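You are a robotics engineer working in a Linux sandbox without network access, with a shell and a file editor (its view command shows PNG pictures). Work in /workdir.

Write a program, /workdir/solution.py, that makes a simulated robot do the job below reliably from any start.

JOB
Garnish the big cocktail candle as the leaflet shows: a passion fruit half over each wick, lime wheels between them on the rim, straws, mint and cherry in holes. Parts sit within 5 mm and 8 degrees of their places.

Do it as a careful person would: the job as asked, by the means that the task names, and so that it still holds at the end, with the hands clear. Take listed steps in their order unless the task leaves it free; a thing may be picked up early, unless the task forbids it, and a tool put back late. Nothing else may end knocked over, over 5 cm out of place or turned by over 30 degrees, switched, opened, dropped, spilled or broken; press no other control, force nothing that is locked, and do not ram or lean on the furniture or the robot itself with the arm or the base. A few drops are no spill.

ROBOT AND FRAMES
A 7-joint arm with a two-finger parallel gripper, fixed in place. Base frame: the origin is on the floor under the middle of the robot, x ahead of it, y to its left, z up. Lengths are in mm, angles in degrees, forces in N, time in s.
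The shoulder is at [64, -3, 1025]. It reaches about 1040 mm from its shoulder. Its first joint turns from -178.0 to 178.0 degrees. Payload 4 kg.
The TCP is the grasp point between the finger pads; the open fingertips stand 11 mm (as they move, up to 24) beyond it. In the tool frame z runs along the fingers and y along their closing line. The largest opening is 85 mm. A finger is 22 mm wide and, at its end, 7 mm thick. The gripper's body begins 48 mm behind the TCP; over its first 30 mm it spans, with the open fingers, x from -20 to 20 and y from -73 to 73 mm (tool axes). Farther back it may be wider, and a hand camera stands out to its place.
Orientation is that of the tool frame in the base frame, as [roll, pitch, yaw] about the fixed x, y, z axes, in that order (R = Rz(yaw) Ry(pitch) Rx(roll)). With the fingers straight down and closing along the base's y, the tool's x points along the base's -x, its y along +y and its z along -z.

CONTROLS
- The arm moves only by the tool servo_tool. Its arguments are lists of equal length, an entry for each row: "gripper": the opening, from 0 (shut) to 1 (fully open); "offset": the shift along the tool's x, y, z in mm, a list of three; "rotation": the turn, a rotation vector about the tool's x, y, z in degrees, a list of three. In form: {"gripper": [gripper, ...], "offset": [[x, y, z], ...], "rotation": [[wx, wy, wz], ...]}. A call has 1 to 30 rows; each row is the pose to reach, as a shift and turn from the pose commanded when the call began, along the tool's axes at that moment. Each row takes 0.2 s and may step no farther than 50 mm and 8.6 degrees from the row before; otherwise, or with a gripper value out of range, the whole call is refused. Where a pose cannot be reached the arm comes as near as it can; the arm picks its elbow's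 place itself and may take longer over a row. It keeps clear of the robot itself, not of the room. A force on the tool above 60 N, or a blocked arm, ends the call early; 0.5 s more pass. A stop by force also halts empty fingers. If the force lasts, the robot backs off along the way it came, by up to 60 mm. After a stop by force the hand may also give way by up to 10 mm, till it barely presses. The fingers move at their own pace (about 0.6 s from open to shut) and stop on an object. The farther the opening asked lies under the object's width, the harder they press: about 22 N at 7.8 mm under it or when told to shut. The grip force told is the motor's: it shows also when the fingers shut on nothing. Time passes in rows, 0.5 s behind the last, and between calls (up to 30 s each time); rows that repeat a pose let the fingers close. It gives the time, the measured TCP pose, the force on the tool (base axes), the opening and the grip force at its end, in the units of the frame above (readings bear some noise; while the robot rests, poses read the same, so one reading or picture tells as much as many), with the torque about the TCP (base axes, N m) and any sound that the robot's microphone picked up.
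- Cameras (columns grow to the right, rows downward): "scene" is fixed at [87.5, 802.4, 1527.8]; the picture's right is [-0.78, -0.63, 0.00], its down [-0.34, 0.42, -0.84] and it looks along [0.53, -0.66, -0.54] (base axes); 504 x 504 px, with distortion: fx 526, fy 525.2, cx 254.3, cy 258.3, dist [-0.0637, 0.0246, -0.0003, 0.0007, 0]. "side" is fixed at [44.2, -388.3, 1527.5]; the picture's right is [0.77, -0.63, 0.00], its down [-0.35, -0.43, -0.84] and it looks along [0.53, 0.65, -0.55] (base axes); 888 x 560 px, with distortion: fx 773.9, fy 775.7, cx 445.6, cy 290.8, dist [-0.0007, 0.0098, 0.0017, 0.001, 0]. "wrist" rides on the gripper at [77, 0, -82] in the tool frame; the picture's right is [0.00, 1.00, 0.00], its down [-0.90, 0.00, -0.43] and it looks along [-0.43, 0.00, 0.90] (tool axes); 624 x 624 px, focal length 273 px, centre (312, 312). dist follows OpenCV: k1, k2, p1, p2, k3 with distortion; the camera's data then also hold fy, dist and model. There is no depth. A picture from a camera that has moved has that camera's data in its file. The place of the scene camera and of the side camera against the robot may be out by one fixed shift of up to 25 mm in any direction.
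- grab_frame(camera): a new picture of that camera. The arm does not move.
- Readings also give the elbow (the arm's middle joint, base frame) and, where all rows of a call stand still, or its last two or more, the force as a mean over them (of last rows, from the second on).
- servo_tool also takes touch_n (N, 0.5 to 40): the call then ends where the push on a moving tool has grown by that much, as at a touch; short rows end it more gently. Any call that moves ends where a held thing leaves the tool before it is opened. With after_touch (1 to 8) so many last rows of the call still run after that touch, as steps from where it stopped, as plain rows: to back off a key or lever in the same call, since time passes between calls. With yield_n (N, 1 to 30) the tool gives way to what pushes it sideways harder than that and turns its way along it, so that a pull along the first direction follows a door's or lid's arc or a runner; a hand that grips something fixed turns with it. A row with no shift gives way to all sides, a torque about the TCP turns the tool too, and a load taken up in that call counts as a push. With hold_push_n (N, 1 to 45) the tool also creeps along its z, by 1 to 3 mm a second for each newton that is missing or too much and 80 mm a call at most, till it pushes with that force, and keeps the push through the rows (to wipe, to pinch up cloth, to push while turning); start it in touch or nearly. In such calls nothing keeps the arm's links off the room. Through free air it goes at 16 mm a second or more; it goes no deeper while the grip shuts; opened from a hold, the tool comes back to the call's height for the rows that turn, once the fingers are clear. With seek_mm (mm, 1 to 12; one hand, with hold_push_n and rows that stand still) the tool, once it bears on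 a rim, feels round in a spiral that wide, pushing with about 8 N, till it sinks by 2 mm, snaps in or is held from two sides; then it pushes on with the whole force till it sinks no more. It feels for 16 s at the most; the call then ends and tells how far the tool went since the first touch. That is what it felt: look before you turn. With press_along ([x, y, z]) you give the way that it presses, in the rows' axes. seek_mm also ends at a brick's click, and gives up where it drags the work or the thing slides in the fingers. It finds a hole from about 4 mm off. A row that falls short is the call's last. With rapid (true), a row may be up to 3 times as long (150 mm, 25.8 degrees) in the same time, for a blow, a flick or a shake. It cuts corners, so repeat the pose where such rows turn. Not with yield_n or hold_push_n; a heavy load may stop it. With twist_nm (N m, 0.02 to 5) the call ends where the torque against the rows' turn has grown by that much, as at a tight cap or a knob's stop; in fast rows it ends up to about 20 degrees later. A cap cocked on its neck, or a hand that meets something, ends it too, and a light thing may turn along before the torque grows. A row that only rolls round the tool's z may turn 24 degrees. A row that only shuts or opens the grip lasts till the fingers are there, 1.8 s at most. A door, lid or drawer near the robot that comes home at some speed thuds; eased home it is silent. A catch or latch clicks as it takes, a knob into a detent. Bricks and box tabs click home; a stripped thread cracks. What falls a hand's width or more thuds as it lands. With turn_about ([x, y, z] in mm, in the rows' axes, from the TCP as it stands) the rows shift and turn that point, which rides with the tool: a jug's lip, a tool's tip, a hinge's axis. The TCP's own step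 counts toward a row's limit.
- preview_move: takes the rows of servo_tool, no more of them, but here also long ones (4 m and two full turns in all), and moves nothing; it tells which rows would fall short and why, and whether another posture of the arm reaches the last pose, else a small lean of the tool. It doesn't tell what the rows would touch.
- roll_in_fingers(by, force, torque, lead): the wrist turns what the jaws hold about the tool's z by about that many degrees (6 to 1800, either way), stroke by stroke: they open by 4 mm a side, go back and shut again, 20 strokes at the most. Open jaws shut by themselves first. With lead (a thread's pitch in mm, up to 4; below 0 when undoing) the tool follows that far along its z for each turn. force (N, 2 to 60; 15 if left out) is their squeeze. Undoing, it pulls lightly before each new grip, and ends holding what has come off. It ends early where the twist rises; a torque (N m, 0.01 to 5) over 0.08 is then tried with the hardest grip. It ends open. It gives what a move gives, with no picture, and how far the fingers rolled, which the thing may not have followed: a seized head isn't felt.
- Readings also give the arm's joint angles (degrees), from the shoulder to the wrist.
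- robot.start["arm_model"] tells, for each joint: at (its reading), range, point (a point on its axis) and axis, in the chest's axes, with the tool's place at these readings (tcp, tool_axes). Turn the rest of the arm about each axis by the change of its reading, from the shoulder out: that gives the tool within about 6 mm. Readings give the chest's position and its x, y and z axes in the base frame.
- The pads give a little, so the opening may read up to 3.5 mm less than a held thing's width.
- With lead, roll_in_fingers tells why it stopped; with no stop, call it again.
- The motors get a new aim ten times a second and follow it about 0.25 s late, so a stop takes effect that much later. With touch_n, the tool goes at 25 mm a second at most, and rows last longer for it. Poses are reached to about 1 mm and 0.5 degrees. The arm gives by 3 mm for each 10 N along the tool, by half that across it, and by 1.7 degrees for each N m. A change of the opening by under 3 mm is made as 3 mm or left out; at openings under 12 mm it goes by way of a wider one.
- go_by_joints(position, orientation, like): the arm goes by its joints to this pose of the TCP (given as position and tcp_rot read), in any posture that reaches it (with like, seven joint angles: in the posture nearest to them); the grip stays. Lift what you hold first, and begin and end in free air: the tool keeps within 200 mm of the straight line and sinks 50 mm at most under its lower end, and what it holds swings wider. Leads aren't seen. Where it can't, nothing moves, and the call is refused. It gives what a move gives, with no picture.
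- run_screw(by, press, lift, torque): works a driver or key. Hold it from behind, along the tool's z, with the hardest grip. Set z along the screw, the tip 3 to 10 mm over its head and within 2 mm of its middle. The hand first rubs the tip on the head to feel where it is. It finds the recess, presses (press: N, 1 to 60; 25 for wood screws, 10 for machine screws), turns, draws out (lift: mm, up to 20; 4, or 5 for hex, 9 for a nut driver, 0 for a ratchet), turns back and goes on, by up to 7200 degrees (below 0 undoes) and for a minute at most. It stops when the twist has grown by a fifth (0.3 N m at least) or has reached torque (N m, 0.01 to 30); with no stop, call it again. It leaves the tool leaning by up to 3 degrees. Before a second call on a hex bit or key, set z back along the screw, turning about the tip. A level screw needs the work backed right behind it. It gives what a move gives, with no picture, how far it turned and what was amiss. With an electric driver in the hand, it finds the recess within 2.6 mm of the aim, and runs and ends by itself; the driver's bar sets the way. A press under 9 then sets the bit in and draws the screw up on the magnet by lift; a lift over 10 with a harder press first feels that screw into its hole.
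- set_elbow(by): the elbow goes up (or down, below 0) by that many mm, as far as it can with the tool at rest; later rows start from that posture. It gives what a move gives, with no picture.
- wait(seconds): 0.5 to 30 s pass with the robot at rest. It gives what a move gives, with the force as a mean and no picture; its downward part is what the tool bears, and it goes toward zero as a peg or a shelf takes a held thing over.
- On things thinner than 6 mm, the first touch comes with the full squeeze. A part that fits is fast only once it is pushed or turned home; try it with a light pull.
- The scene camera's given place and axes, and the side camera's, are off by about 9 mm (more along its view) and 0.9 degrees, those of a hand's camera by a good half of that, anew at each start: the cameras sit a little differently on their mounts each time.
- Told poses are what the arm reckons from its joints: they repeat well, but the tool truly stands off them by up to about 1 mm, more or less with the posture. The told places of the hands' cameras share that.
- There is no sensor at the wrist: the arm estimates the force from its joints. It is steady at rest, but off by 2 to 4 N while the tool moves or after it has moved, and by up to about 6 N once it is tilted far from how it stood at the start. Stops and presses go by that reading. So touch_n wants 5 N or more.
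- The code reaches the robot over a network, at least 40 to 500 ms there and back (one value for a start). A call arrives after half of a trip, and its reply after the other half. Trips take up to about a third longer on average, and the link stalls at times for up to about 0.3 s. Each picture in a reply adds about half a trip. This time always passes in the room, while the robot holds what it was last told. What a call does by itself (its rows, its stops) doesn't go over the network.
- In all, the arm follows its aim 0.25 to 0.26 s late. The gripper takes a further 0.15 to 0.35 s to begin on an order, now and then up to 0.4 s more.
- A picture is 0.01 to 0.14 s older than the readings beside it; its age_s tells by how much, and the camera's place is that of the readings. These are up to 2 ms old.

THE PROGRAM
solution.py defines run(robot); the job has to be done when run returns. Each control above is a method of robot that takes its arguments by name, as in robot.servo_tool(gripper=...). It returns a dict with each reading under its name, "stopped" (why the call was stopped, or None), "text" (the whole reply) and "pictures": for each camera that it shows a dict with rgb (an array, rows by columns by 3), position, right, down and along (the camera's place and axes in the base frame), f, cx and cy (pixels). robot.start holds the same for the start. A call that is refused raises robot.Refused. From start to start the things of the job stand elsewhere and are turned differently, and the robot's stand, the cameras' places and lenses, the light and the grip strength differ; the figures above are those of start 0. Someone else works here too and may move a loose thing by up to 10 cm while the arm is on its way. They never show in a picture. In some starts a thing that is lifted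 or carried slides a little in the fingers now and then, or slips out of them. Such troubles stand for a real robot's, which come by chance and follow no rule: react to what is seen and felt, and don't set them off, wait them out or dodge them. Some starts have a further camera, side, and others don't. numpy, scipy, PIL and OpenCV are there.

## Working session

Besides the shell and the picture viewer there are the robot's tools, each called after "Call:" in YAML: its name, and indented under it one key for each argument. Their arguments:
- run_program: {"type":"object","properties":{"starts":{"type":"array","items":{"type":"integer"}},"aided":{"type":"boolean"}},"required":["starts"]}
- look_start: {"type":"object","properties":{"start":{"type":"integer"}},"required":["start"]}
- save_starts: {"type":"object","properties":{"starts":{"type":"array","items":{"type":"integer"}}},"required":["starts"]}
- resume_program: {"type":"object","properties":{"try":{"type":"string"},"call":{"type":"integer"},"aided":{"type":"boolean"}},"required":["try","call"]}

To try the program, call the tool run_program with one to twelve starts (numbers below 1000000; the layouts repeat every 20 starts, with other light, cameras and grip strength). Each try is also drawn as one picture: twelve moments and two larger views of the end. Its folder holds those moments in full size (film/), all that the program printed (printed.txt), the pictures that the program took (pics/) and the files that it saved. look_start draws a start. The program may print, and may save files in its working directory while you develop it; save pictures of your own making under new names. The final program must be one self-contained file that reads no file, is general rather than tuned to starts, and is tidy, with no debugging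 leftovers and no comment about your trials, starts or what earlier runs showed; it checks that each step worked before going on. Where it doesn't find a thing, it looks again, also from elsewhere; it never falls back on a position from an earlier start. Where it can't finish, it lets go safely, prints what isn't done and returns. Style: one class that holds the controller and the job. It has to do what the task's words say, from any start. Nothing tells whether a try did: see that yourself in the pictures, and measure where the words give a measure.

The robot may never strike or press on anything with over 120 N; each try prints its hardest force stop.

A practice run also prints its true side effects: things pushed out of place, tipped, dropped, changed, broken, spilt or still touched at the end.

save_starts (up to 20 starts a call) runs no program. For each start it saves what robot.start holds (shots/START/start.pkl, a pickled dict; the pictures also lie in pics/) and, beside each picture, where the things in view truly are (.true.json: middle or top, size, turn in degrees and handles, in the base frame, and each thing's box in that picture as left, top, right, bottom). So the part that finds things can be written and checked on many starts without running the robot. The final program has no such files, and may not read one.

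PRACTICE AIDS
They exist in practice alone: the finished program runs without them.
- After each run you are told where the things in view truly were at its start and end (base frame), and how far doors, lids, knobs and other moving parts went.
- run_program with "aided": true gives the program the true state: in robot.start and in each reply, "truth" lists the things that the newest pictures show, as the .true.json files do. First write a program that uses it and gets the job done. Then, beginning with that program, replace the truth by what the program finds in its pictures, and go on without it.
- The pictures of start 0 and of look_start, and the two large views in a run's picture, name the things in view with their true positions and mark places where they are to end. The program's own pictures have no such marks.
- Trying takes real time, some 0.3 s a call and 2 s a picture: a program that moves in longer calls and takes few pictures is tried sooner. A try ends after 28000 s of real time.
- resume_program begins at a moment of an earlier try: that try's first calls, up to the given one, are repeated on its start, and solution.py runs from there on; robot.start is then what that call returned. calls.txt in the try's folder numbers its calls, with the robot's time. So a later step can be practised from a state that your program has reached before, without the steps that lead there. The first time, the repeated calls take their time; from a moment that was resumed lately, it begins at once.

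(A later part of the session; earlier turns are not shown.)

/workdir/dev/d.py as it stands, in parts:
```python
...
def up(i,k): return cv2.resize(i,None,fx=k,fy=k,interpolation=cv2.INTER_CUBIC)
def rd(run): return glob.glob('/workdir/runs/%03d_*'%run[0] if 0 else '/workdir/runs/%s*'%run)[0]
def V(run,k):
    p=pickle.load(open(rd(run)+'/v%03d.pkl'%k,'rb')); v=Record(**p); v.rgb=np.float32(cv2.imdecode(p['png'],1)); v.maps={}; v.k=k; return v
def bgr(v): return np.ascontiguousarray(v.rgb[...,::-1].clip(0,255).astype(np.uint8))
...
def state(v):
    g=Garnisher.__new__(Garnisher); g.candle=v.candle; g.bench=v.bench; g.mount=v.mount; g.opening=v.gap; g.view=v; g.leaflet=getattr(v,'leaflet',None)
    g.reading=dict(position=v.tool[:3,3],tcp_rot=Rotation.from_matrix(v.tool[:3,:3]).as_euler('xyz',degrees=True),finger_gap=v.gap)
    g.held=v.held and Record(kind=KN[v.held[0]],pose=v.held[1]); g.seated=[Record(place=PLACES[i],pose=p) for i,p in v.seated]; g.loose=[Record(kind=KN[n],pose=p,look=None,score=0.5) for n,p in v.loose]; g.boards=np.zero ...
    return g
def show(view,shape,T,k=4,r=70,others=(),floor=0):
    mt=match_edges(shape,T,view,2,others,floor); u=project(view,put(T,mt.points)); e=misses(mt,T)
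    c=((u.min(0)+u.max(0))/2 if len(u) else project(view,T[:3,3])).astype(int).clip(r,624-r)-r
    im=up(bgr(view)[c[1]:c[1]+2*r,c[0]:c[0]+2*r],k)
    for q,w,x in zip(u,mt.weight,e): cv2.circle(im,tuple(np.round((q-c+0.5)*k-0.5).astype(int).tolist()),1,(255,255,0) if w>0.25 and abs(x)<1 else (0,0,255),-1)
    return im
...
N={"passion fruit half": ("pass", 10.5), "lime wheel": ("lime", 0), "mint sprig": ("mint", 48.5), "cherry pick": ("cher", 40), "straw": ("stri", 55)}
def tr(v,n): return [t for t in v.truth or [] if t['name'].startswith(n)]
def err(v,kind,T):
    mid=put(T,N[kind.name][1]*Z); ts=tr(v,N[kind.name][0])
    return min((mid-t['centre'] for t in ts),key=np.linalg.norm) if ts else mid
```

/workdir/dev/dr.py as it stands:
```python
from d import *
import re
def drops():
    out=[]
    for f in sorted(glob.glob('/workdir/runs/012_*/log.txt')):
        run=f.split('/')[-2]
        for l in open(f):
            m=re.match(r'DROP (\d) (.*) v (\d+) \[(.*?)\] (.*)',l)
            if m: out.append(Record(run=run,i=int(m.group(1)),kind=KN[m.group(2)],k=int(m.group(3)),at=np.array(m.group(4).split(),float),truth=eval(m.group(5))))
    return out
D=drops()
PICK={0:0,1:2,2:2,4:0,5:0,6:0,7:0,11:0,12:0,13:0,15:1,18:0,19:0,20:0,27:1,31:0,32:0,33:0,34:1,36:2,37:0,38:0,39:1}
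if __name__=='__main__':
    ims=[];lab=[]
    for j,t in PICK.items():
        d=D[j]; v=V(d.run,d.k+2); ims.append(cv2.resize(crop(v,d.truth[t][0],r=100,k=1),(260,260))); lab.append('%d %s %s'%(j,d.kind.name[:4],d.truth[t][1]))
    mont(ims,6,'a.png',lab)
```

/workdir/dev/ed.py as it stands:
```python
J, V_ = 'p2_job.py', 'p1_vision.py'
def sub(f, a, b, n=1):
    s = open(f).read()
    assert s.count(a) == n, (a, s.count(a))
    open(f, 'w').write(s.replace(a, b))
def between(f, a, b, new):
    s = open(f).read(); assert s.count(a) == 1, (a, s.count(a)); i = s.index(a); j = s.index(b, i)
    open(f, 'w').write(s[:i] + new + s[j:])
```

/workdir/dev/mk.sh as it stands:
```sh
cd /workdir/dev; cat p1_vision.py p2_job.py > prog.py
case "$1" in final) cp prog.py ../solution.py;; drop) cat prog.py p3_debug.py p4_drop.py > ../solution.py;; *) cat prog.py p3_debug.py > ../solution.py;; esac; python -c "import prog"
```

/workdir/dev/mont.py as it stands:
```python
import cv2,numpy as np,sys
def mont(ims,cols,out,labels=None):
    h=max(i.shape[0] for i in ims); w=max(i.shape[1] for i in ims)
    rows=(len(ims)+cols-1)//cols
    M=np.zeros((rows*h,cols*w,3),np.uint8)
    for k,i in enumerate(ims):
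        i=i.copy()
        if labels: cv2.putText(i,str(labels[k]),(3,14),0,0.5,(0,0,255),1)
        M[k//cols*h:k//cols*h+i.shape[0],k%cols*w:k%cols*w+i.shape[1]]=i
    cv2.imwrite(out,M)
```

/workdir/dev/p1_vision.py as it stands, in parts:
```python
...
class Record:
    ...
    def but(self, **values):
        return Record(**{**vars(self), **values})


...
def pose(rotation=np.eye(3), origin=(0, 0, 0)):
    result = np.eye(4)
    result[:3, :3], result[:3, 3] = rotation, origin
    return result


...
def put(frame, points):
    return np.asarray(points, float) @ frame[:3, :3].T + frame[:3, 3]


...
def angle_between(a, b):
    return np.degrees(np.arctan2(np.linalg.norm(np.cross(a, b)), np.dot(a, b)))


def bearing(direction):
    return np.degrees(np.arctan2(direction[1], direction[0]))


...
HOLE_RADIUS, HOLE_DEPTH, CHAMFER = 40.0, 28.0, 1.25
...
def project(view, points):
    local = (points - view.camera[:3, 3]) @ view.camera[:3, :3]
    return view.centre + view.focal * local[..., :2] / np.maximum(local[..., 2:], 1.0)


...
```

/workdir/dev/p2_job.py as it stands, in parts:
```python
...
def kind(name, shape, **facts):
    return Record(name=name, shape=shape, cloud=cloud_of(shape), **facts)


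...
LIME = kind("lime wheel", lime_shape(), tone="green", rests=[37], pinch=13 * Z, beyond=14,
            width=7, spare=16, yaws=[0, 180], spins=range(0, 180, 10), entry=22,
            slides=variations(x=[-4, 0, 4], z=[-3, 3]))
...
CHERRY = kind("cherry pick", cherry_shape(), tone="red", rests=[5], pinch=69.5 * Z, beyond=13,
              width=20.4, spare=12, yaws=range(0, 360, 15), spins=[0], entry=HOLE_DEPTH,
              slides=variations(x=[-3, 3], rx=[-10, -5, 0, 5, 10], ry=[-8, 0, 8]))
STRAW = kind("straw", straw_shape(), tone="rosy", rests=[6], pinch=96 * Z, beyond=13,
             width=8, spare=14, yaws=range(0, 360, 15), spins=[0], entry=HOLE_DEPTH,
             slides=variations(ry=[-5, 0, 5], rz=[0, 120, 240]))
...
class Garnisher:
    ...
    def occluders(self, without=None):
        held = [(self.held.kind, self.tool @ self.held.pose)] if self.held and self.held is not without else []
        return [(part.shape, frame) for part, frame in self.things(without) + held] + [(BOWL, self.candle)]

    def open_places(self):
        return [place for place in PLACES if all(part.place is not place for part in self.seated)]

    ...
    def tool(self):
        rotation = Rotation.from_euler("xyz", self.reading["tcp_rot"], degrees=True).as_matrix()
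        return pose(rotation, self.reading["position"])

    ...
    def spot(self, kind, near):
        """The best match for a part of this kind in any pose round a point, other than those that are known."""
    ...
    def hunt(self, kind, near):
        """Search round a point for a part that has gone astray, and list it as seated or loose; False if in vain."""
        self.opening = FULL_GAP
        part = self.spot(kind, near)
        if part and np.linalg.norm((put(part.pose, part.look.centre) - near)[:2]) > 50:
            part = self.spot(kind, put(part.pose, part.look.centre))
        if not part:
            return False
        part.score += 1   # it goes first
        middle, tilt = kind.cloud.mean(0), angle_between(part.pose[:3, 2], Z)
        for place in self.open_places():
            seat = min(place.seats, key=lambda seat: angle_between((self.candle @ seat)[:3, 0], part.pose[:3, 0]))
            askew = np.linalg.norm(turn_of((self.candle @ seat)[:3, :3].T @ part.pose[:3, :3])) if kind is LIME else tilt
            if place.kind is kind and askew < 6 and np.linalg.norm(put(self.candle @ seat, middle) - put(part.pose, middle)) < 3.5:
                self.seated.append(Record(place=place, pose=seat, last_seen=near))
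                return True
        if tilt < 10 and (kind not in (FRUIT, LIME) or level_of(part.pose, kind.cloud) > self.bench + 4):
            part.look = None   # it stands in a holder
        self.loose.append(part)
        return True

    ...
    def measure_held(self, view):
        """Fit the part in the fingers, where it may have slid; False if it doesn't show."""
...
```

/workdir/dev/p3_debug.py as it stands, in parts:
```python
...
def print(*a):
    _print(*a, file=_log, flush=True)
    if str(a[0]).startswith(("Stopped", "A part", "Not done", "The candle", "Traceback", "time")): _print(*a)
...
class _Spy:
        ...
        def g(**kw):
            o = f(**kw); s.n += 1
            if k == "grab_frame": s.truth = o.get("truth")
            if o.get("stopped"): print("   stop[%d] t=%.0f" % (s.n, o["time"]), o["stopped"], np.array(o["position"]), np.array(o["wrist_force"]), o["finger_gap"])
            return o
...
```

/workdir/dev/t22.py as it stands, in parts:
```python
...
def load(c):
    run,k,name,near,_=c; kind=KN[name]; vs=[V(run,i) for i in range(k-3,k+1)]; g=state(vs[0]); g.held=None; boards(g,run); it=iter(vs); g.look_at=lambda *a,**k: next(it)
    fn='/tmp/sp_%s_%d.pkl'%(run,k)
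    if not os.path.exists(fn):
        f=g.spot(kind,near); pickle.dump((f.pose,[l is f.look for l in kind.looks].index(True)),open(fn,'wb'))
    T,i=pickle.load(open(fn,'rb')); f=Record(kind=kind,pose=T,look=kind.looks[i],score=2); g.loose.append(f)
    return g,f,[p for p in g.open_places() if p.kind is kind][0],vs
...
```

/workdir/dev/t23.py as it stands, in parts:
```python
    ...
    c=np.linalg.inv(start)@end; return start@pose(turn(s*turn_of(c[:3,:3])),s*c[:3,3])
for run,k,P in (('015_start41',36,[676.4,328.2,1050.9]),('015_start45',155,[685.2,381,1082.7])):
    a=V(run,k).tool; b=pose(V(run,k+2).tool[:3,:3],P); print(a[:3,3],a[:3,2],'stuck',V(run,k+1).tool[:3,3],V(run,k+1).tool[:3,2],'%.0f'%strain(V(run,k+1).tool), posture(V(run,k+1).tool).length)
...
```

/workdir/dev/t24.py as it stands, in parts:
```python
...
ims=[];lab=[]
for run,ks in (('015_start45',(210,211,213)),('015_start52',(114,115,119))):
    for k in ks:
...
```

```bash
cd /workdir/dev && python - <<'EOF'
from ed import *
sub(J, '''        middle, tilt = kind.cloud.mean(0), angle_between(part.pose[:3, 2], Z)
        for place in self.open_places():
''', '''        middle, tilt = kind.cloud.mean(0), angle_between(part.pose[:3, 2], Z)
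        if kind is STRAW and tilt < 10:   # it stands in a hole, which hides its foot
            floors = np.array([self.bench + kind.rests[0], self.candle[2, 3] - HOLE_DEPTH])
            part.pose[2, 3] = floors[abs(floors - part.pose[2, 3]).argmin()]
        for place in self.open_places():
''')
EOF
sh mk.sh drop; cat > t26.py <<'EOF'
from d import *
for run,ks in (('015_start52',range(114,120)),('014_start40',range(174,179)),('014_start40',range(121,125)),('014_start40',range(197,201)),('014_start40',range(66,70))):
  for askew in (False,True):
    held=None; out=[]
    for k in ks:
        v=V(run,k); g=state(v); g.held=held=held or g.held; held.askew=askew; g.measure_held(v); T=v.tool@held.pose; t=min(tr(v,N[held.kind.name][0]),key=lambda t:np.linalg.norm(t['centre']-T[:3,3]))
        out.append('%.2f e%.1f t%.0f/%d'%(held.score,np.linalg.norm(err(v,held.kind,T)[:2]),angle_between(T[:3,2],Z),t['tilt']))
    print(run[-2:],held.kind.name[:2],askew,' | '.join(out))
EOF
python t26.py
cat > t27.py <<'EOF'
from t22 import *
for run,k,P in (('015_start45',90,[680,36,903]),('014_start40',52,[505,219,904]),('015_start41',79,[634,-97,995])):
    vs=[V(run,i) for i in range(k-3,k+1)]; g=state(vs[0]); g.held=None; it=iter(vs); g.look_at=lambda *a,**k: next(it); f=g.spot(LIME,np.array(P,float)); 
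    print(run,bearing(-f.pose[:3,2]),[(t['yaw'],t['tilt']) for t in tr(vs[-1],'lime') if t['tilt']>30])
    im=bgr(vs[2]); a,b=project(vs[2],put(f.pose,[[0,0,0],[0,0,-30]])).astype(int); cv2.line(im,tuple(a.tolist()),tuple(b.tolist()),(0,0,255),1); cv2.imwrite('/tmp/l%d.png'%k,up(im[a[1]-50:a[1]+50,a[0]-50:a[0]+50],3))
mont([cv2.imread('/tmp/l%d.png'%k) for k in (90,52,79)],3,'a.png')
EOF
python t27.py
```

```text
52 ch False 0.76 e0.7 t1/1 | 0.71 e2.8 t3/0 | 0.70 e4.3 t2/4 | 0.72 e5.6 t1/6 | 0.63 e7.8 t2/6 | 0.63 e10.4 t2/8
52 ch True 0.76 e0.7 t1/1 | 0.74 e0.3 t0/0 | 0.73 e0.5 t3/4 | 0.75 e0.5 t5/6 | 0.66 e0.3 t5/6 | 0.67 e4.1 t3/8
40 ch False 0.90 e4.6 t1/8 | 0.88 e1.4 t6/6 | 0.97 e0.8 t0/0 | 0.95 e0.6 t0/0 | 0.94 e1.3 t0/0
40 ch True 0.90 e4.6 t1/8 | 0.95 e4.5 t0/6 | 0.99 e4.2 t6/0 | 0.98 e4.0 t7/0 | 0.94 e4.7 t7/0
40 mi False 0.76 e5.2 t3/2 | 0.75 e6.2 t0/1 | 0.74 e6.3 t0/2 | 0.77 e6.2 t0/2
40 mi True 0.76 e5.2 t3/2 | 0.75 e5.6 t0/1 | 0.75 e5.7 t0/2 | 0.78 e5.6 t0/2
40 st False 0.87 e0.6 t0/179 | 0.88 e0.6 t1/179 | 0.88 e0.6 t0/180 | 0.88 e1.0 t2/179
40 st True 0.87 e0.6 t0/179 | 0.89 e0.7 t0/179 | 0.88 e0.3 t0/180 | 0.85 e0.7 t0/179
40 li False 0.91 e0.4 t2/3 | 0.85 e1.3 t1/3 | 0.82 e1.8 t1/3 | 0.71 e1.9 t0/3
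40 li True 0.91 e0.4 t2/3 | 0.85 e0.8 t0/3 | 0.81 e1.1 t1/3 | 0.71 e1.2 t1/3
015_start45 82.27836415808036 [(-10.0, 90)]
014_start40 11.702931793140149 [(-73.0, 90)]
015_start41 36.97421288797969 [(124.0, 79)]
```

View /workdir/dev/a.png

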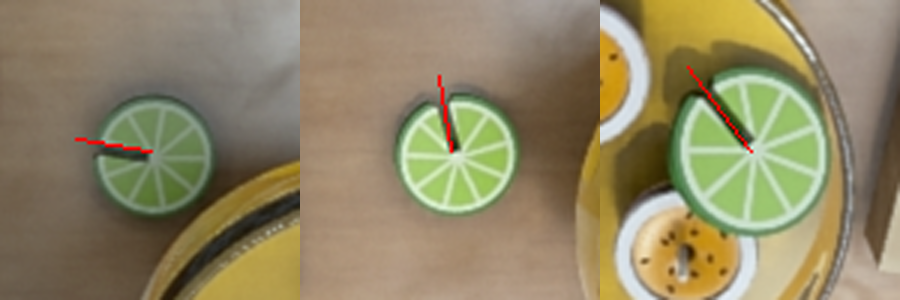

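```bash
cd /workdir/dev && cat > t26.py <<'EOF'
from d import *
base=CHERRY.shape
def variant(stick,ball):
    return base.but(solids=[(base.solids[0][0],stick),(base.solids[1][0],ball)])
seqs=[('015_start52',range(114,122)),('014_start40',range(174,179))]
import re
for run in ('015_start41','014_start43'):
    ks=[k for k in range(1,300) if glob.glob(rd(run)+'/v%03d.pkl'%k) and (pickle.load(open(rd(run)+'/v%03d.pkl'%k,'rb'))['held'] or ['x'])[0].startswith('cherry')]
    print(run,ks); seqs.append((run,ks[-4:]))
for run,ks in seqs:
  for st,ba in (('tan','red'),('any','red'),('any','any')):
    held=None; out=[]; CHERRY.shape=variant(st,ba)
    for k in ks:
        v=V(run,k); g=state(v); g.held=held=held or g.held; held.askew=False; g.measure_held(v); T=v.tool@held.pose; t=min(tr(v,N[held.kind.name][0]),key=lambda t:np.linalg.norm(t['centre']-T[:3,3]))
        out.append('%.2f e%.1f t%.0f/%d'%(held.score,np.linalg.norm(err(v,held.kind,T)[:2]),angle_between(T[:3,2],Z),t['tilt']))
    print(run[-2:],st,ba,' | '.join(out))
EOF
python t26.py
```

```text
015_start41 [247, 248, 249, 250]
014_start43 [155, 156, 157, 158]
52 tan red 0.76 e0.7 t1/1 | 0.71 e2.8 t3/0 | 0.70 e4.3 t2/4 | 0.72 e5.6 t1/6 | 0.63 e7.8 t2/6 | 0.63 e10.4 t2/8 | 0.75 e3.6 t10/9 | 0.61 e6.1 t3/1
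52 any red 0.74 e0.5 t1/1 | 0.75 e0.6 t0/0 | 0.75 e1.2 t4/4 | 0.74 e1.7 t7/6 | 0.73 e2.9 t8/6 | 0.74 e4.0 t10/8 | 0.72 e4.6 t12/9 | 0.64 e5.2 t2/1
52 any any 0.90 e2.3 t2/1 | 0.91 e2.4 t2/0 | 0.93 e2.8 t1/4 | 0.91 e2.9 t3/6 | 0.90 e2.3 t3/6 | 0.89 e0.6 t0/8 | 0.85 e2.0 t1/9 | 0.75 e6.0 t18/1
40 tan red 0.90 e4.6 t1/8 | 0.88 e1.4 t6/6 | 0.97 e0.8 t0/0 | 0.95 e0.6 t0/0 | 0.94 e1.3 t0/0
40 any red 0.92 e1.6 t7/8 | 0.93 e1.2 t6/6 | 0.96 e0.7 t1/0 | 0.95 e0.6 t0/0 | 0.94 e1.3 t0/0
40 any any 0.95 e1.6 t7/8 | 0.91 e7.0 t10/6 | 0.96 e1.8 t1/0 | 0.95 e0.6 t0/0 | 0.87 e1.3 t0/0
41 tan red 0.71 e2.6 t0/2 | 0.61 e2.4 t0/1 | 0.59 e0.1 t1/2 | 0.67 e1.1 t1/2
41 any red 0.71 e2.6 t0/2 | 0.69 e4.7 t4/1 | 0.70 e6.2 t9/2 | 0.64 e6.6 t9/2
41 any any 0.85 e2.8 t0/2 | 0.84 e5.4 t4/1 | 0.87 e7.3 t9/2 | 0.90 e7.1 t10/2
43 tan red 0.75 e1.1 t0/2 | 0.80 e1.0 t0/2 | 0.79 e1.4 t0/2 | 0.78 e0.1 t0/1
43 any red 0.76 e1.1 t0/2 | 0.80 e1.0 t0/2 | 0.79 e1.4 t0/2 | 0.78 e0.1 t0/1
43 any any 0.96 e1.2 t0/2 | 0.86 e11.8 t21/2 | 0.85 e11.7 t20/2 | 0.93 e10.9 t20/1
```

```bash
cd /workdir/dev && python - <<'EOF'
from ed import *
between(J, '''        if self.held.askew:   # hard to measure''', '''        self.held.score = found.score''', '')
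EOF
sh mk.sh drop
```

```text
(no output)
```

Call:
run_program:
  starts: [42,44,46,49]
  aided: true

```text
start 42: the program ran to its end; ended at 1505 s after 793 calls; force stops 0; side effects: none; picture: runs/018_start42/film.png
truly, at the start (base frame, mm): big cocktail candle middle [481.0, 107.0, 956.0], turned -54.0 degrees; passion fruit half middle [414.0, 375.0, 919.0], turned -90.0 degrees; passion fruit half middle [480.0, 375.0, 919.0], turned -90.0 degrees; passion fruit half middle [546.0, 375.0, 919.0], turned -90.0 degrees; lime wheel middle [422.0, 285.0, 937.0], turned -90.0 degrees; lime wheel middle [480.0, 285.0, 937.0], turned -90.0 degrees; lime wheel middle [538.0, 285.0, 937.0], turned -90.0 degrees; striped wax straw middle [524.0, -93.0, 961.0], turned -98.0 degrees; striped wax straw middle [513.0, -173.0, 961.0], turned -98.0 degrees; cherry pick middle [432.0, -163.0, 946.0], turned -98.0 degrees; mint sprig middle [443.0, -84.0, 955.0], turned -98.0 degrees; fruit board middle [480.0, 330.0, 917.0], turned -90.0 degrees
truly, at the end (base frame, mm): big cocktail candle middle [481.0, 107.0, 956.0], turned -54.0 degrees; passion fruit half middle [485.0, 71.0, 989.0], turned 6.0 degrees; passion fruit half middle [510.0, 129.0, 989.0], turned 177.0 degrees; passion fruit half middle [449.0, 121.0, 989.0], turned -95.0 degrees; lime wheel middle [553.0, 76.0, 1005.0], turned -26.0 degrees; lime wheel middle [418.0, 61.0, 1005.0], turned 36.0 degrees; lime wheel middle [474.0, 185.0, 1005.0], turned -83.0 degrees; striped wax straw middle [476.0, 147.0, 1005.0], turned 96.0 degrees; striped wax straw middle [518.0, 90.0, 1005.0], turned 34.0 degrees; cherry pick middle [437.0, 78.0, 985.0], turned -124.0 degrees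; mint sprig middle [484.0, 107.0, 998.0], turned 36.0 degrees; fruit board middle [480.0, 330.0, 917.0], turned -90.0 degrees; pick board middle [479.0, -127.0, 915.0], turned -98.0 degrees; garnish leaflet middle [710.0, 315.0, 1033.0], turned -90.0 degrees; steel pouring jug middle [809.0, 34.0, 978.0], turned 38.0 degrees; waxy teaspoon middle [721.0, -125.0, 907.0], turned -1.0 degrees
truly, parts that move: kitchen scale tare button slides from 0 (shut) to 2 (open) mm: -0 at the start, -0 to -0 on the way, -0 at the end
time; dropped [2, 4, 6, 7, 8] skipped [7] tries [1, 1, 2, 1, 1, 4, 2, 8, 2, 1]
time 1505.1 calls 793 pictures 199

start 44: the program ran to its end; ended at 1380 s after 891 calls; force stops 0; side effects: none; picture: runs/018_start44/film.png
truly, at the start (base frame, mm): big cocktail candle middle [411.0, -52.0, 956.0], turned -98.0 degrees; passion fruit half middle [378.0, 249.0, 919.0], turned -96.0 degrees; passion fruit half middle [444.0, 241.0, 919.0], turned -96.0 degrees; passion fruit half middle [509.0, 234.0, 919.0], turned -96.0 degrees; lime wheel middle [376.0, 158.0, 937.0], turned -96.0 degrees; lime wheel middle [434.0, 152.0, 937.0], turned -96.0 degrees; lime wheel middle [491.0, 145.0, 937.0], turned -96.0 degrees; striped wax straw middle [482.0, -242.0, 961.0], turned -88.0 degrees; striped wax straw middle [485.0, -322.0, 961.0], turned -88.0 degrees; cherry pick middle [404.0, -326.0, 946.0], turned -88.0 degrees; mint sprig middle [401.0, -246.0, 955.0], turned -88.0 degrees; pick board middle [444.0, -284.0, 915.0], turned -88.0 degrees; fruit board middle [439.0, 197.0, 917.0], turned -96.0 degrees; waxy teaspoon middle [671.0, -275.0, 907.0], turned -1.0 degrees
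truly, at the end (base frame, mm): big cocktail candle middle [411.0, -52.0, 956.0], turned -98.0 degrees; passion fruit half middle [389.0, -79.0, 989.0], turned -45.0 degrees; passion fruit half middle [446.0, -56.0, 989.0], turned 136.0 degrees; passion fruit half middle [397.0, -17.0, 989.0], turned 59.0 degrees; lime wheel middle [460.0, 9.0, 1005.0], turned 51.0 degrees; lime wheel middle [440.0, -123.0, 1005.0], turned 110.0 degrees; lime wheel middle [334.0, -42.0, 1005.0], turned -9.0 degrees; striped wax straw middle [435.0, -21.0, 1005.0], turned 159.0 degrees; striped wax straw middle [426.0, -88.0, 1005.0], turned -31.0 degrees; cherry pick middle [371.0, -45.0, 990.0], turned 95.0 degrees; mint sprig middle [409.0, -50.0, 998.0], turned 111.0 degrees; pick board middle [443.0, -285.0, 915.0], turned -87.0 degrees; fruit board middle [439.0, 197.0, 917.0], turned -96.0 degrees; garnish leaflet middle [660.0, 165.0, 1033.0], turned -90.0 degrees; steel pouring jug middle [759.0, -116.0, 978.0], turned 38.0 degrees
truly, parts that move: kitchen scale tare button slides from 0 (shut) to 2 (open) mm: -0 at the start, -0 to -0 on the way, -0 at the end
time; dropped [2, 4, 6, 7, 9] skipped [] tries [1, 1, 4, 1, 2, 1, 3, 3, 1, 4]
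time 1380.1 calls 891 pictures 212

start 46: the program ran to its end; ended at 2529 s after 1590 calls; force stops 0; side effects: none; picture: runs/018_start46/film.png
truly, at the start (base frame, mm): big cocktail candle middle [437.0, 8.0, 956.0], turned -83.0 degrees; passion fruit half middle [364.0, 275.0, 919.0], turned -90.0 degrees; passion fruit half middle [430.0, 275.0, 919.0], turned -90.0 degrees; passion fruit half middle [496.0, 275.0, 919.0], turned -90.0 degrees; lime wheel middle [372.0, 185.0, 937.0], turned -90.0 degrees; lime wheel middle [430.0, 185.0, 937.0], turned -90.0 degrees; lime wheel middle [488.0, 185.0, 937.0], turned -90.0 degrees; striped wax straw middle [494.0, -172.0, 961.0], turned -92.0 degrees; striped wax straw middle [491.0, -252.0, 961.0], turned -92.0 degrees; cherry pick middle [410.0, -251.0, 946.0], turned -92.0 degrees; mint sprig middle [412.0, -170.0, 955.0], turned -92.0 degrees; pick board middle [453.0, -211.0, 915.0], turned -92.0 degrees
truly, at the end (base frame, mm): big cocktail candle middle [435.0, 9.0, 956.0], turned -83.0 degrees; passion fruit half middle [470.0, 12.0, 989.0], turned 177.0 degrees; passion fruit half middle [421.0, -24.0, 989.0], turned -33.0 degrees; passion fruit half middle [413.0, 38.0, 989.0], turned -119.0 degrees; lime wheel middle [467.0, 80.0, 1005.0], turned 63.0 degrees; lime wheel middle [356.0, 4.0, 1005.0], turned 1.0 degrees; lime wheel middle [479.0, -54.0, 1005.0], turned -55.0 degrees; striped wax straw middle [451.0, 45.0, 1005.0], turned -156.0 degrees; striped wax straw middle [459.0, -24.0, 1005.0], turned 76.0 degrees; cherry pick middle [394.0, 3.0, 990.0], turned 93.0 degrees; mint sprig middle [433.0, 7.0, 998.0], turned -112.0 degrees; pick board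 middle [452.0, -214.0, 915.0], turned -92.0 degrees; garnish leaflet middle [660.0, 215.0, 1033.0], turned -90.0 degrees; fruit board middle [434.0, 232.0, 917.0], turned -90.0 degrees; steel pouring jug middle [759.0, -66.0, 978.0], turned 38.0 degrees; waxy teaspoon middle [671.0, -225.0, 907.0], turned -1.0 degrees
truly, parts that move: kitchen scale tare button slides from 0 (shut) to 2 (open) mm: -0 at the start, -0 to -0 on the way, -0 at the end
time; dropped [2, 5, 6, 7, 9] skipped [] tries [1, 1, 2, 1, 1, 1, 6, 6, 2, 2]
time 2529.4 calls 1590 pictures 342

start 49: the program ran to its end; ended at 2714 s after 1959 calls; force stops 0; side effects: none; picture: runs/018_start49/film.png
truly, at the start (base frame, mm): big cocktail candle middle [520.0, 101.0, 956.0], turned -115.0 degrees; passion fruit half middle [464.0, 375.0, 919.0], turned -90.0 degrees; passion fruit half middle [530.0, 375.0, 919.0], turned -90.0 degrees; passion fruit half middle [600.0, 365.0, 919.0], turned -100.0 degrees; lime wheel middle [472.0, 285.0, 937.0], turned -90.0 degrees; lime wheel middle [530.0, 285.0, 937.0], turned -90.0 degrees; lime wheel middle [588.0, 285.0, 937.0], turned -90.0 degrees; striped wax straw middle [555.0, -87.0, 961.0], turned -81.0 degrees; striped wax straw middle [568.0, -165.0, 961.0], turned -81.0 degrees; cherry pick middle [488.0, -180.0, 946.0], turned -81.0 degrees; mint sprig middle [475.0, -101.0, 955.0], turned -81.0 degrees; fruit board middle [530.0, 330.0, 917.0], turned -90.0 degrees; garnish leaflet middle [760.0, 315.0, 1033.0], turned -90.0 degrees
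truly, at the end (base frame, mm): big cocktail candle middle [520.0, 104.0, 956.0], turned -113.0 degrees; passion fruit half middle [490.0, 83.0, 989.0], turned -68.0 degrees; passion fruit half middle [549.0, 105.0, 995.0], turned -1.0 degrees; passion fruit half middle [516.0, 140.0, 989.0], turned 65.0 degrees; lime wheel middle [583.0, 149.0, 1005.0], turned -145.0 degrees; lime wheel middle [449.0, 134.0, 1005.0], turned -23.0 degrees; lime wheel middle [499.0, 53.0, 996.0], turned 30.0 degrees; striped wax straw middle [553.0, 128.0, 1005.0], turned -20.0 degrees; striped wax straw middle [525.0, 64.0, 1005.0], turned -50.0 degrees; cherry pick middle [484.0, 119.0, 990.0], turned 45.0 degrees; mint sprig middle [541.0, 87.0, 984.0], turned -101.0 degrees; fruit board middle [530.0, 323.0, 917.0], turned -90.0 degrees; pick board middle [522.0, -133.0, 915.0], turned -81.0 degrees; garnish leaflet middle [760.0, 315.0, 1033.0], turned -90.0 degrees; steel pouring jug middle [859.0, 34.0, 978.0], turned 38.0 degrees
truly, parts that move: kitchen scale tare button slides from 0 (shut) to 2 (open) mm: -0 at the start, -0 to -0 on the way, -0 at the end
time; dropped [1, 4, 6, 7, 9] skipped [1, 4, 6] tries [1, 8, 2, 1, 8, 2, 2, 3, 1, 3]
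time 2713.6 calls 1959 pictures 464
```

```bash
cd /workdir/dev; g() { grep -nE "^(DROP|spot|plan|TROUBLE|  take|survey|   SHORT c[0-9]+ [0-9][0-9]|Trace|   MOVED|  sits.*False|  shut)" ../runs/018_start$1/log.txt | sed -E "s/passion fruit half/fruit/; s/array//g; s/ +/ /g; s/'//g; s/(take \w+ \S+ \S+).*/\1/" | cut -c1-120; }; echo 42; g 42 | awk '/DROP/{n++} n==4' | head -40; echo 49; g 49 | awk '/DROP/{n++} n==1' | head -50
```

```text
42
95:DROP c395 [ 446.3 60.7 1145.6]
104: sits v95 False ch 0.01 0.2 0.1 err [12.5 6.5 6.1] tilt 0.0/83
105:spot v99 3s cherry pick (0.52, err [0.2 1. 1. ] tilt 82.7/83, ([415.5, 98.6, 989.8]))
106:plan 14s cost 90 (rest, 20.4, yaw 134 lean 30, ([-18.6, 10.8, 79.8]))
109: take False 0.62 32.4
110:spot v106 3s cherry pick (0.50, err [0.4 1.2 2. ] tilt 84.7/83, ([415.4, 98.7, 989.7]))
111:plan 14s cost 62 (rest, 20.4, yaw 103 lean 23, ([-19.6, 10.7, 70.5]))
114: take False 0.73 27.5
115:spot v113 3s cherry pick (0.49, err [0.5 1.3 2.1] tilt 84.6/83, ([415.5, 98.7, 989.9]))
116:plan 14s cost 65 (rest, 20.4, yaw 103 lean 23, ([-19.6, 10.6, 70.5]))
119: take False 0.52 27.3
120:spot v120 3s cherry pick (0.55, err [0.4 1.1 2.6] tilt 85.2/83, ([415.5, 98.6, 990. ]))
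121:plan 14s cost 65 (rest, 20.4, yaw 103 lean 23, ([-19.6, 10.8, 70.3]))
124: take False 0.49 27.5
125:spot v127 3s cherry pick (0.51, err [0.5 1.4 2.5] tilt 84.5/83, ([415.5, 98.9, 990.3]))
126:plan 13s cost 67 (rest, 20.4, yaw 103 lean 23, ([-19.6, 10.6, 70.5]))
129: take False 0.74 27.5
130:spot v134 3s cherry pick (0.54, err [-0. 1.1 0.9] tilt 83.2/83, ([415.4, 98.9, 989.4]))
131:plan 14s cost 60 (rest, 20.4, yaw 101 lean 22, ([-19.4, 10.4, 70.7]))
134: take False 0.76 27.3
135:spot v141 3s cherry pick (0.49, err [0.5 1.3 2.6] tilt 84.6/83, ([415.6, 98.9, 990.4]))
136:TROUBLE 7 too many tries
138: shut 8.1 24.0 [-1.2 0.2 1.3]
139: take True 0.90 8.1
49
13:DROP c80 [ 551.3 108.2 1061.1]
16: sits v25 False pa 0.23 2.8 1.4 err [ 2.4 -21.9 -1.4] tilt 0.0/0
17:spot v29 3s fruit None
19: shut 42.5 21.8 [ 0.2 -1.8 -0.1]
20: take True 0.84 42.5
46:spot v55 1s fruit (0.84, err [-1.8 0.4 -1.6] tilt 1.7/0, ([597.3, 364.6, 925.9]))
49: shut 40.5 21.8 [ 1.2 0.7 -1.9]
50: take True 0.82 40.5
75:spot v83 1s fruit (0.86, err [-1.5 -0. -1.5] tilt 1.0/0, ([597.6, 363.1, 926. ]))
79: shut 40.5 22.1 [-1.7 0.4 -0.7]
80: take True 0.81 40.5
108:spot v112 1s fruit (0.85, err [-2.2 0.1 -1.1] tilt 1.3/0, ([597.8, 360.3, 926.4]))
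112: shut 40.8 21.7 [-1.3 -2.4 0.4]
113: take True 0.81 40.8
141:spot v141 1s fruit (0.87, err [-1.5 0.4 -1.3] tilt 1.1/0, ([598.6, 359.5, 926.2]))
145: shut 40.5 22.0 [-0.8 -2. 1.4]
146: take True 0.82 40.5
173:spot v170 1s fruit (0.86, err [-1.3 -0.3 -1.5] tilt 1.4/0, ([599.7, 357.9, 926. ]))
176: shut 40.5 22.2 [-0.4 -1.2 -0.1]
177: take True 0.81 40.5
180: sits v179 False pa 0.18 2.8 1.5 err [ 3.3 -26.9 -1.4] tilt 0.0/0
181:spot v183 1s fruit (0.85, err [-1.7 -0.3 -2. ] tilt 1.5/0, ([603.3, 373.9, 925.5]))
182:TROUBLE 1 too many tries
184: shut 42.0 21.7 [ 0.8 -0.7 1.3]
185: take True 0.82 42.0
214:spot v210 1s fruit (0.86, err [-2. -0.5 -1.4] tilt 1.0/0, ([601. , 374.7, 926.1]))
218: shut 41.5 21.6 [-1.1 -2.7 -0.1]
219: take True 0.82 41.5
238: shut 6.8 21.7 [-2. -2.6 -1.3]
239: take True 1.00 6.8
247: shut 6.8 21.7 [-1.3 -1.4 -0.8]
248: take True 0.99 7.2
```

```bash
cd /workdir/dev && f() { sed -n "$2p" ../runs/018_start$1/log.txt | sed -E 's/passion fruit half/fruit/; s/array//g; s/ +/ /g; s/stopped in row [0-9]+: the force on the tool changed by as much[^[]*/touch /' | cut -c1-150; echo; }; f 42 106,114; g() { grep -nE "^(DROP|plan|TROUBLE|  take False|survey|   SHORT c[0-9]+ [0-9][0-9]|Trace|   MOVED)" ../runs/018_start$1/log.txt | sed -E "s/passion fruit half/fruit/; s/array//g; s/ +/ /g; s/'//g; s/(take \w+ \S+ \S+).*/\1/; s/, \(\[.*//" | cut -c1-100; }; echo 46; g 46 | tail -n +2;  echo 49; g 49 | awk '/DROP/{n++} n>=2' | head -40
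```

```text
plan 14s cost 90 ('rest', 20.4, 'yaw 134 lean 30', ([-18.6, 10.8, 79.8]))
examine v101 c416 t=756 cherry pick 0.74 err [0.3 0.2 1.3] tilt 84.0/83 yaw 135 tilt 30
 stop[423] t=768 touch [ 401.8 94.3 1032.4] [-0.6 -0.4 3.1] 32.4
 take False 0.62 32.4 [-2.8, -8.2, 0.1, 122.9, -29.4, 46.6, -25.7] 29 47 -26
spot v106 3s cherry pick ('0.50', 'err [0.4 1.2 2. ] tilt 84.7/83', ([415.4, 98.7, 989.7]))
plan 14s cost 62 ('rest', 20.4, 'yaw 103 lean 23', ([-19.6, 10.7, 70.5]))
examine v108 c437 t=803 cherry pick 0.67 err [-0.7 -0.6 1.3] tilt 84.6/83 yaw 101 tilt 23
 stop[444] t=815 touch [ 407.7 89.7 1029.7] [ 0.3 -0.4 1.2] 27.5
 take False 0.73 27.5 [-1.1, -7.1, -14.5, 118.1, -0.9, 46.0, -92.1] -3 46 -96

46
22:DROP c117 [ 488.8 255.2 1063.2]
57:DROP c288 [ 468.6 79.5 1041.3]
67:DROP c316 [ 416.1 -120.2 1138.9]
76:plan 12s cost 40 (rest, 3.2, yaw 88 lean 30
78: take False 0.39 23.1
80:plan 12s cost 39 (rest, 3.2, yaw 88 lean 30
82: take False 0.38 23.7
84:plan 12s cost 40 (rest, 3.2, yaw 88 lean 30
86: take False 0.40 23.7
88:plan 11s cost 41 (rest, 32, yaw 90 lean 17
94:plan 6s cost 35 (direct, 32, yaw 134 lean 60
98: MOVED v110 pick board ([452.0, -211.0, 915.0], -92.0) [452.0, -214.0, 915.0] -92.0
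133:DROP c598 [ 398.7 -26. 1144.3]
144:plan 10s cost 23 (rest, 3.2, yaw 91 lean 15
149: MOVED v153 fruit board ([430.0, 230.0, 917.0], -90.0) [434.0, 232.0, 917.0] -90.0
151:plan 6s cost 74 (direct, 20.4, yaw 121 lean 60
197:plan 7s cost 44 (direct, 20.4, yaw 120 lean 60
223: MOVED v219 big cocktail candle ([437.0, 8.0, 956.0], -83.0) [435.0, 8.0, 956.0] -83.0
239:plan 6s cost 71 (direct, 20.4, yaw 118 lean 60
284:plan 7s cost 42 (direct, 20.4, yaw 119 lean 60
332: SHORT c1432 15.3 [ 490.8 -255.8 1085.2] strain -64 twist -140 [-175.6, -49.8, -85.6, 67.1, -53.
337: take False 0.86 21.9
338: SHORT c1437 12.2 [ 492.3 -253.7 1072.8] strain -61 twist -140 [-175.3, -49.3, -88.3, 68.9, -51.
339:survey v313 1.8s st 0.77 [ 491 -256] | st 0.74 [ 493 -176] leaflet [563.1 3.4] [([563.5, 5. ])]
340: SHORT c1452 14.5 [ 554.7 -227.5 1073.6] strain -62 twist -41 [-175.3, -51.1, -89.6, 57.6, -56.6
341: SHORT c1453 14.0 [ 554.7 -227.5 1073.6] strain -62 twist -41 [-175.6, -51.0, -89.8, 57.1, -56.7
342: SHORT c1456 49.7 [ 490.7 -255.9 1072.5] strain -61 twist -35 [-175.3, -49.0, -91.7, 60.8, -52.6
343: SHORT c1457 38.7 [ 490.7 -255.9 1072.5] strain -61 twist -35 [-175.4, -48.0, -92.5, 62.4, -51.1
345: SHORT c1459 31.7 [ 489.9 -255.4 1085.3] strain -63 twist -35 [-175.4, -48.9, -89.2, 62.9, -52.7
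349: SHORT c1471 125.7 [ 489.8 -253.8 1169.7] strain -27 twist -35 [-175.2, -52.3, -85.1, 71.4, -54.
358:DROP c1517 [ 492.5 -176. 1112.9]
369: SHORT c1531 22.4 [ 429.5 -292.4 1110.5] strain -53 twist 45 [-175.4, -37.8, -85.7, 78.4, -49.8,
370: SHORT c1532 21.4 [ 429.5 -292.4 1110.5] strain -53 twist 45 [-175.2, -37.7, -85.5, 78.4, -49.9,
49
249:DROP c1057 [ 531.7 55.9 1093.3]
256:plan 2s cost 65 (direct, 48, yaw 327 lean 50
260: take False 0.74 64.8
262:plan 2s cost 63 (direct, 48, yaw 328 lean 49
267: take False 0.73 64.5
269:plan 2s cost 62 (direct, 48, yaw 330 lean 49
274: take False 0.75 64.8
276:plan 2s cost 75 (direct, 48, yaw 329 lean 49
281: take False 0.77 64.5
283:plan 2s cost 66 (rest, 48, yaw 144 lean 24
288: take False 0.73 64.0
290:plan 2s cost 72 (rest, 48, yaw 147 lean 26
295: take False 0.73 64.8
296: MOVED v286 big cocktail candle ([523.0, 104.0, 956.0], -113.0) [524.0, 106.0, 956.0] -113.0
298:TROUBLE 4 too many tries
346: MOVED v331 big cocktail candle ([524.0, 106.0, 956.0], -113.0) [522.0, 104.0, 956.0] -113.0
365: MOVED v346 big cocktail candle ([522.0, 105.0, 956.0], -114.0) [520.0, 104.0, 956.0] -113.0
380:DROP c1568 [ 511.1 106.7 1089.3]
388:survey v365 1.7s ch 0.73 [ 486 -181] | st 0.75 [ 566 -165] | st 0.70 [553 -86] leaflet [661.5 10
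393:survey v385 1.8s ch 0.67 [ 485 -183] | st 0.67 [553 -86] | st 0.64 [ 566 -163] leaflet [661.5 10
394:survey v389 1.5s ch 0.67 [ 486 -181] | st 0.68 [ 566 -164] | st 0.64 [553 -87] leaflet [661.5 10
395:survey v393 1.5s ch 0.71 [ 486 -181] | st 0.78 [ 566 -164] | st 0.73 [553 -85] leaflet [661.5 10
396:survey v397 1.7s ch 0.60 [ 485 -182] | st 0.71 [ 566 -165] | st 0.66 [553 -86] leaflet [661.5 10
397:TROUBLE 6 no mint sprig could be found
401:DROP c1679 [ 482.1 52.2 1125.1]
409:plan 11s cost 17 (rest, 3.2, yaw 157 lean 1
416:plan 1s cost 22 (direct, 20.4, yaw 152 lean 60
439:DROP c1843 [ 552.8 67.5 1182.7]
448:plan 4s cost 17 (rest, 8, yaw 100 lean 16
453:plan 2s cost 20 (direct, 8, yaw 180 lean 45
459: MOVED v455 fruit board ([530.0, 330.0, 917.0], -90.0) [530.0, 323.0, 917.0] -90.0
```

```bash
cd /workdir/dev && grep -c set_elbow ../runs/018_start*/calls.txt; grep set_elbow ../runs/018_start46/calls.txt | cut -d' ' -f1 | tr '\n' ' '; echo; grep -E "^(examine|  take)" ../runs/018_start46/log.txt | paste - - | sed -E 's/examine v[0-9]+ (c[0-9]+) t=[0-9]+ (\w+).*(yaw [0-9]+ tilt [0-9]+).*take \w+ \S+ \S+ /\1 \2 \3 /' | cut -c1-120; echo; cat ../runs/011_*/log.txt | grep "^  take" | sed -E 's/.*\[(.*)\].*/\1/' | tr -d ',' | awk '{a=$3<0?-$3:$3; if(a>50)n++; if(a>m)m=a} END{print NR,n,m}'
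```

```text
../runs/018_start42/calls.txt:2
../runs/018_start44/calls.txt:2
../runs/018_start46/calls.txt:63
../runs/018_start49/calls.txt:2
61 65 655 658 996 999 1002 1005 1008 1011 1014 1017 1020 1023 1026 1029 1032 1052 1073 1094 1116 1142 1165 1186 1193 1196 1199 1202 1205 1208 1211 1214 1217 1220 1223 1226 1229 1249 1272 1299 1326 1365 1387 1423 1425 1428 1438 1442 1445 1448 1451 1455 1472 1496 1498 1501 1521 1524 1527 1530 1534 1537 1540 
c30 passion yaw 180 tilt 1 [16.5, 27.2, -30.2, 90.1, 14.8, 65.8, -50.1] -0 64 -37
c67 passion yaw 285 tilt 1 [19.6, 21.9, -31.5, 98.4, 13.2, 63.9, 49.4] -1 63 62
c102 passion yaw 225 tilt 1 [23.0, 32.4, -15.9, 78.3, 9.6, 70.3, 4.9] -1 70 12
c138 passion yaw 134 tilt 1 [20.2, 29.3, -16.7, 83.9, 9.3, 66.9, -83.7] -0 66 -76
c173 lime yaw 90 tilt 8 [41.3, 20.3, 14.1, 91.8, 1.8, 72.7, -118.6] -7 73 -124
c214 lime yaw 270 tilt 8 [26.2, 21.8, 11.9, 89.8, -13.1, 67.2, 79.8] 8 66 75
c255 lime yaw 270 tilt 8 [29.8, 8.3, 6.9, 107.8, -9.6, 61.5, 71.3] 8 61 70
c301 mint yaw 268 tilt 3 [-2.4, 9.9, 24.3, 99.2, -2.9, 69.5, 114.8] -2 70 110
c337 mint yaw 88 tilt 31 [-22.7, 28.6, 17.3, 96.0, -30.3, 81.2, -41.5] 24 78 -48
c357 mint yaw 88 tilt 30 [-30.0, 28.2, 5.6, 95.2, -25.8, 78.9, -47.5] 24 78 -50
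c377 mint yaw 88 tilt 31 [-29.1, 28.2, 8.7, 96.1, -28.0, 79.3, -44.2] 25 78 -48
c398 mint yaw 90 tilt 16 [-27.6, 17.4, 3.7, 104.8, -20.3, 59.4, -48.0] 19 59 -50
c432 mint yaw 134 tilt 60 [66.2, 46.3, -10.0, 84.1, 51.9, 96.3, -134.0] -47 92 -130
c583 cherry yaw 60 tilt 2 [-13.6, 18.4, 32.7, 92.0, -12.0, 71.4, -71.2] 1 70 -82
c627 cherry yaw 91 tilt 15 [-30.0, 8.9, -20.9, 109.9, 20.9, 59.5, -90.0] -17 58 -86
c664 cherry yaw 120 tilt 63 [68.3, 51.5, 0.2, 73.6, 45.0, 100.8, -139.0] -45 101 -139
c843 cherry yaw 118 tilt 60 [80.5, 52.3, 25.7, 73.2, 28.7, 92.4, -126.9] -42 101 -138
c1034 cherry yaw 117 tilt 62 [-97.8, -56.1, -145.2, 70.5, 25.2, 91.5, -122.9] -44 103 -140
c1231 cherry yaw 118 tilt 60 [-98.6, -55.0, -146.2, 71.1, 24.8, 90.4, -121.2] -43 101 -138
c1431 straw yaw 10 tilt 0 [-175.4, -51.8, -85.5, 70.0, -54.6, 104.8, -98.0] -0 82 -140
c1458 straw yaw 114 tilt 0 [-175.2, -48.6, -91.8, 71.7, -50.0, 100.1, 4.2] -0 80 -35
c1503 straw yaw 263 tilt 0 [-170.2, -31.5, -120.6, 77.8, -26.6, 85.4, 130.5] -0 79 105
c1546 straw yaw 179 tilt 0 [-46.8, 27.5, -40.0, 77.5, 17.3, 81.4, 6.1] 0 79 21

121 4 65.7
```

```bash
cd /workdir/dev && f() { sed -n "$2p" ../runs/018_start$1/log.txt | sed -E 's/passion fruit half/fruit/; s/array//g; s/ +/ /g; s/stopped in row [0-9]+: the force on the tool changed by as much[^[]*/touch /; s/moved \[[^]]*\] \[[^]]*\] //' | cut -c1-110; echo; }; f 46 151,166; f 46 197,208; f 46 284,292; f 49 256,261; cat > t24.py <<'EOF'
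from t18 import *
import re
ims=[];lab=[]; L=open(rd('018_start46')+'/log.txt').read().splitlines()
for a in (151,197,284):
    ks=[int(m.group(1)) for m in (re.match(r'  held v(\d+)',l) for l in L[a:a+12]) if m]
    for k in (ks[0],ks[2]):
        v=V('018_start46',k); n=V('018_start46',k+1); g=state(v); T=v.tool@(n.held or v.held)[1]
        ims.append(show(v,CHERRY.shape,T,k=2,r=100,others=g.occluders(g.held),floor=g.candle[2,3]+1)); lab.append('%d'%k)
mont(ims,3,'a.png',lab)
EOF
python t24.py
```

```text
plan 6s cost 74 ('direct', 20.4, 'yaw 121 lean 60', ([-12.4, 0. , 85.5]))
examine v158 c664 t=978 cherry pick 0.74 err [-0.5 0.1 -1.2] tilt 80.2/83 yaw 120 tilt 63
 shut 20.4 34.4 [-4. -0.5 -0.1]
 take True 0.85 20.4 [68.3, 51.5, 0.2, 73.6, 45.0, 100.8, -139.0] -45 101 -139
 held v160 0.67 err [-0.2 -0.2 -0.2] tilt 1.3/2 z 108.5 yaw 27 lean 18 gap 20.4
 held v161 0.54 err [-1.1 0.1 -1.1] tilt 0.8/1 z 15.6 yaw 28 lean 19 gap 20.4
 track v161 True [-0.3 0.7]
 held v162 0.55 err [-1.1 0.1 -1. ] tilt 2.2/2 z 6.6 yaw 27 lean 18 gap 20.4
 stop[700] t=1040 touch [ 385.6 -3.7 1034.5] [-0.3 -1.3 1. ] 20.4
 held v163 0.31 err [-0.5 -0.3 -0.6] tilt 0.1/0 z -27.0 yaw 28 lean 21 gap 20.4
 held v164 0.62 err [-0.4 -0.3 -0.3] tilt 0.3/0 z 107.6 yaw 18 lean 20 gap 20.4
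 held v165 0.55 err [-0.8 -0.1 -1. ] tilt 0.7/1 z 16.5 yaw 18 lean 21 gap 20.4
 held v166 0.48 err [-0.1 -0.1 -0.7] tilt 0.4/1 z 5.8 yaw 18 lean 21 gap 20.4
 stop[722] t=1082 touch [ 384.6 -2. 1034.3] [-1.7 1.4 0.4] 20.4
 held v167 0.27 err [-0.4 0.8 -0.7] tilt 0.2/1 z -27.0 yaw 18 lean 21 gap 20.4
 held v168 0.58 err [-0.2 0.6 -0.3] tilt 0.3/1 z 107.6 yaw 18 lean 21 gap 20.4

plan 7s cost 44 ('direct', 20.4, 'yaw 120 lean 60', ([-10.4, -0. , 87.2]))
examine v197 c843 t=1320 cherry pick 0.79 err [-0.8 -0.7 0.9] tilt 83.5/83 yaw 118 tilt 60
 shut 20.1 34.7 [-3. 1. 1.6]
 take True 0.83 20.1 [80.5, 52.3, 25.7, 73.2, 28.7, 92.4, -126.9] -42 101 -138
 held v199 0.77 err [-1.3 -0. -0.6] tilt 1.5/2 z 107.3 yaw 27 lean 24 gap 20.1
 held v200 0.65 err [-0.5 0.3 -0.2] tilt 1.1/0 z 15.6 yaw 27 lean 23 gap 20.1
 held v201 0.58 err [-0.9 0.1 -0.1] tilt 0.6/1 z 4.6 yaw 27 lean 23 gap 20.1
 held v202 0.40 err [-0.8 -0.3 0.3] tilt 0.3/2 z -27.8 yaw 27 lean 24 gap 20.1
 held v203 0.67 err [-0.9 -0.3 0.5] tilt 1.2/2 z 108.1 yaw 17 lean 24 gap 20.1
 held v204 0.58 err [-1. -0.5 0.7] tilt 1.0/1 z 15.9 yaw 17 lean 23 gap 20.1
 held v205 0.53 err [-0.9 -0.8 0.7] tilt 0.7/2 z 5.9 yaw 17 lean 24 gap 20.1
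 held v206 0.32 err [-1.4 -0.6 0.9] tilt 0.2/2 z -28.1 yaw 17 lean 24 gap 20.1

plan 7s cost 42 ('direct', 20.4, 'yaw 119 lean 60', ([-10.1, 0. , 87.3]))
examine v274 c1231 t=2025 cherry pick 0.78 err [-0.9 -0.2 0.9] tilt 83.0/83 yaw 118 tilt 60
 shut 20.4 34.6 [-2.5 0.1 1.2]
 take True 0.83 20.4 [-98.6, -55.0, -146.2, 71.1, 24.8, 90.4, -121.2] -43 101 -138
 held v276 0.73 err [-0.2 -0.3 -0.5] tilt 1.2/1 z 108.8 yaw 27 lean 23 gap 20.4
 held v277 0.58 err [-0.4 0.1 -0. ] tilt 0.5/0 z 15.4 yaw 27 lean 23 gap 20.4
 held v278 0.53 err [-0.9 -0.1 0.1] tilt 0.3/1 z 5.5 yaw 27 lean 23 gap 20.4
 held v279 0.37 err [-1. -0.2 0.4] tilt 0.1/1 z -27.8 yaw 27 lean 24 gap 20.4
 held v280 0.64 err [-1.2 0.2 0.9] tilt 0.3/1 z 107.9 yaw 17 lean 24 gap 20.4

plan 2s cost 65 ('direct', 48, 'yaw 327 lean 50', ([-5.1, 14.6, 13.9]))
examine v249 c1078 t=1465 lime wheel 0.77 err [ 0.6 -0.3 -1. ] tilt 77.9/78 yaw 328 tilt 51
 shut 52.5 21.6 [-2.8 -7.6 1.8]
 shut 52.5 21.2 [-2.9 -7.6 2. ]
 take False 0.74 64.8 [2.2, -1.5, -22.3, 131.8, 79.6, 27.0, 46.3] -80 28 46
spot v254 2s lime wheel ('0.67', 'err [-0.6 0. -1.9] tilt 75.9/76', ([506.4, 50. , 992.1]))
```

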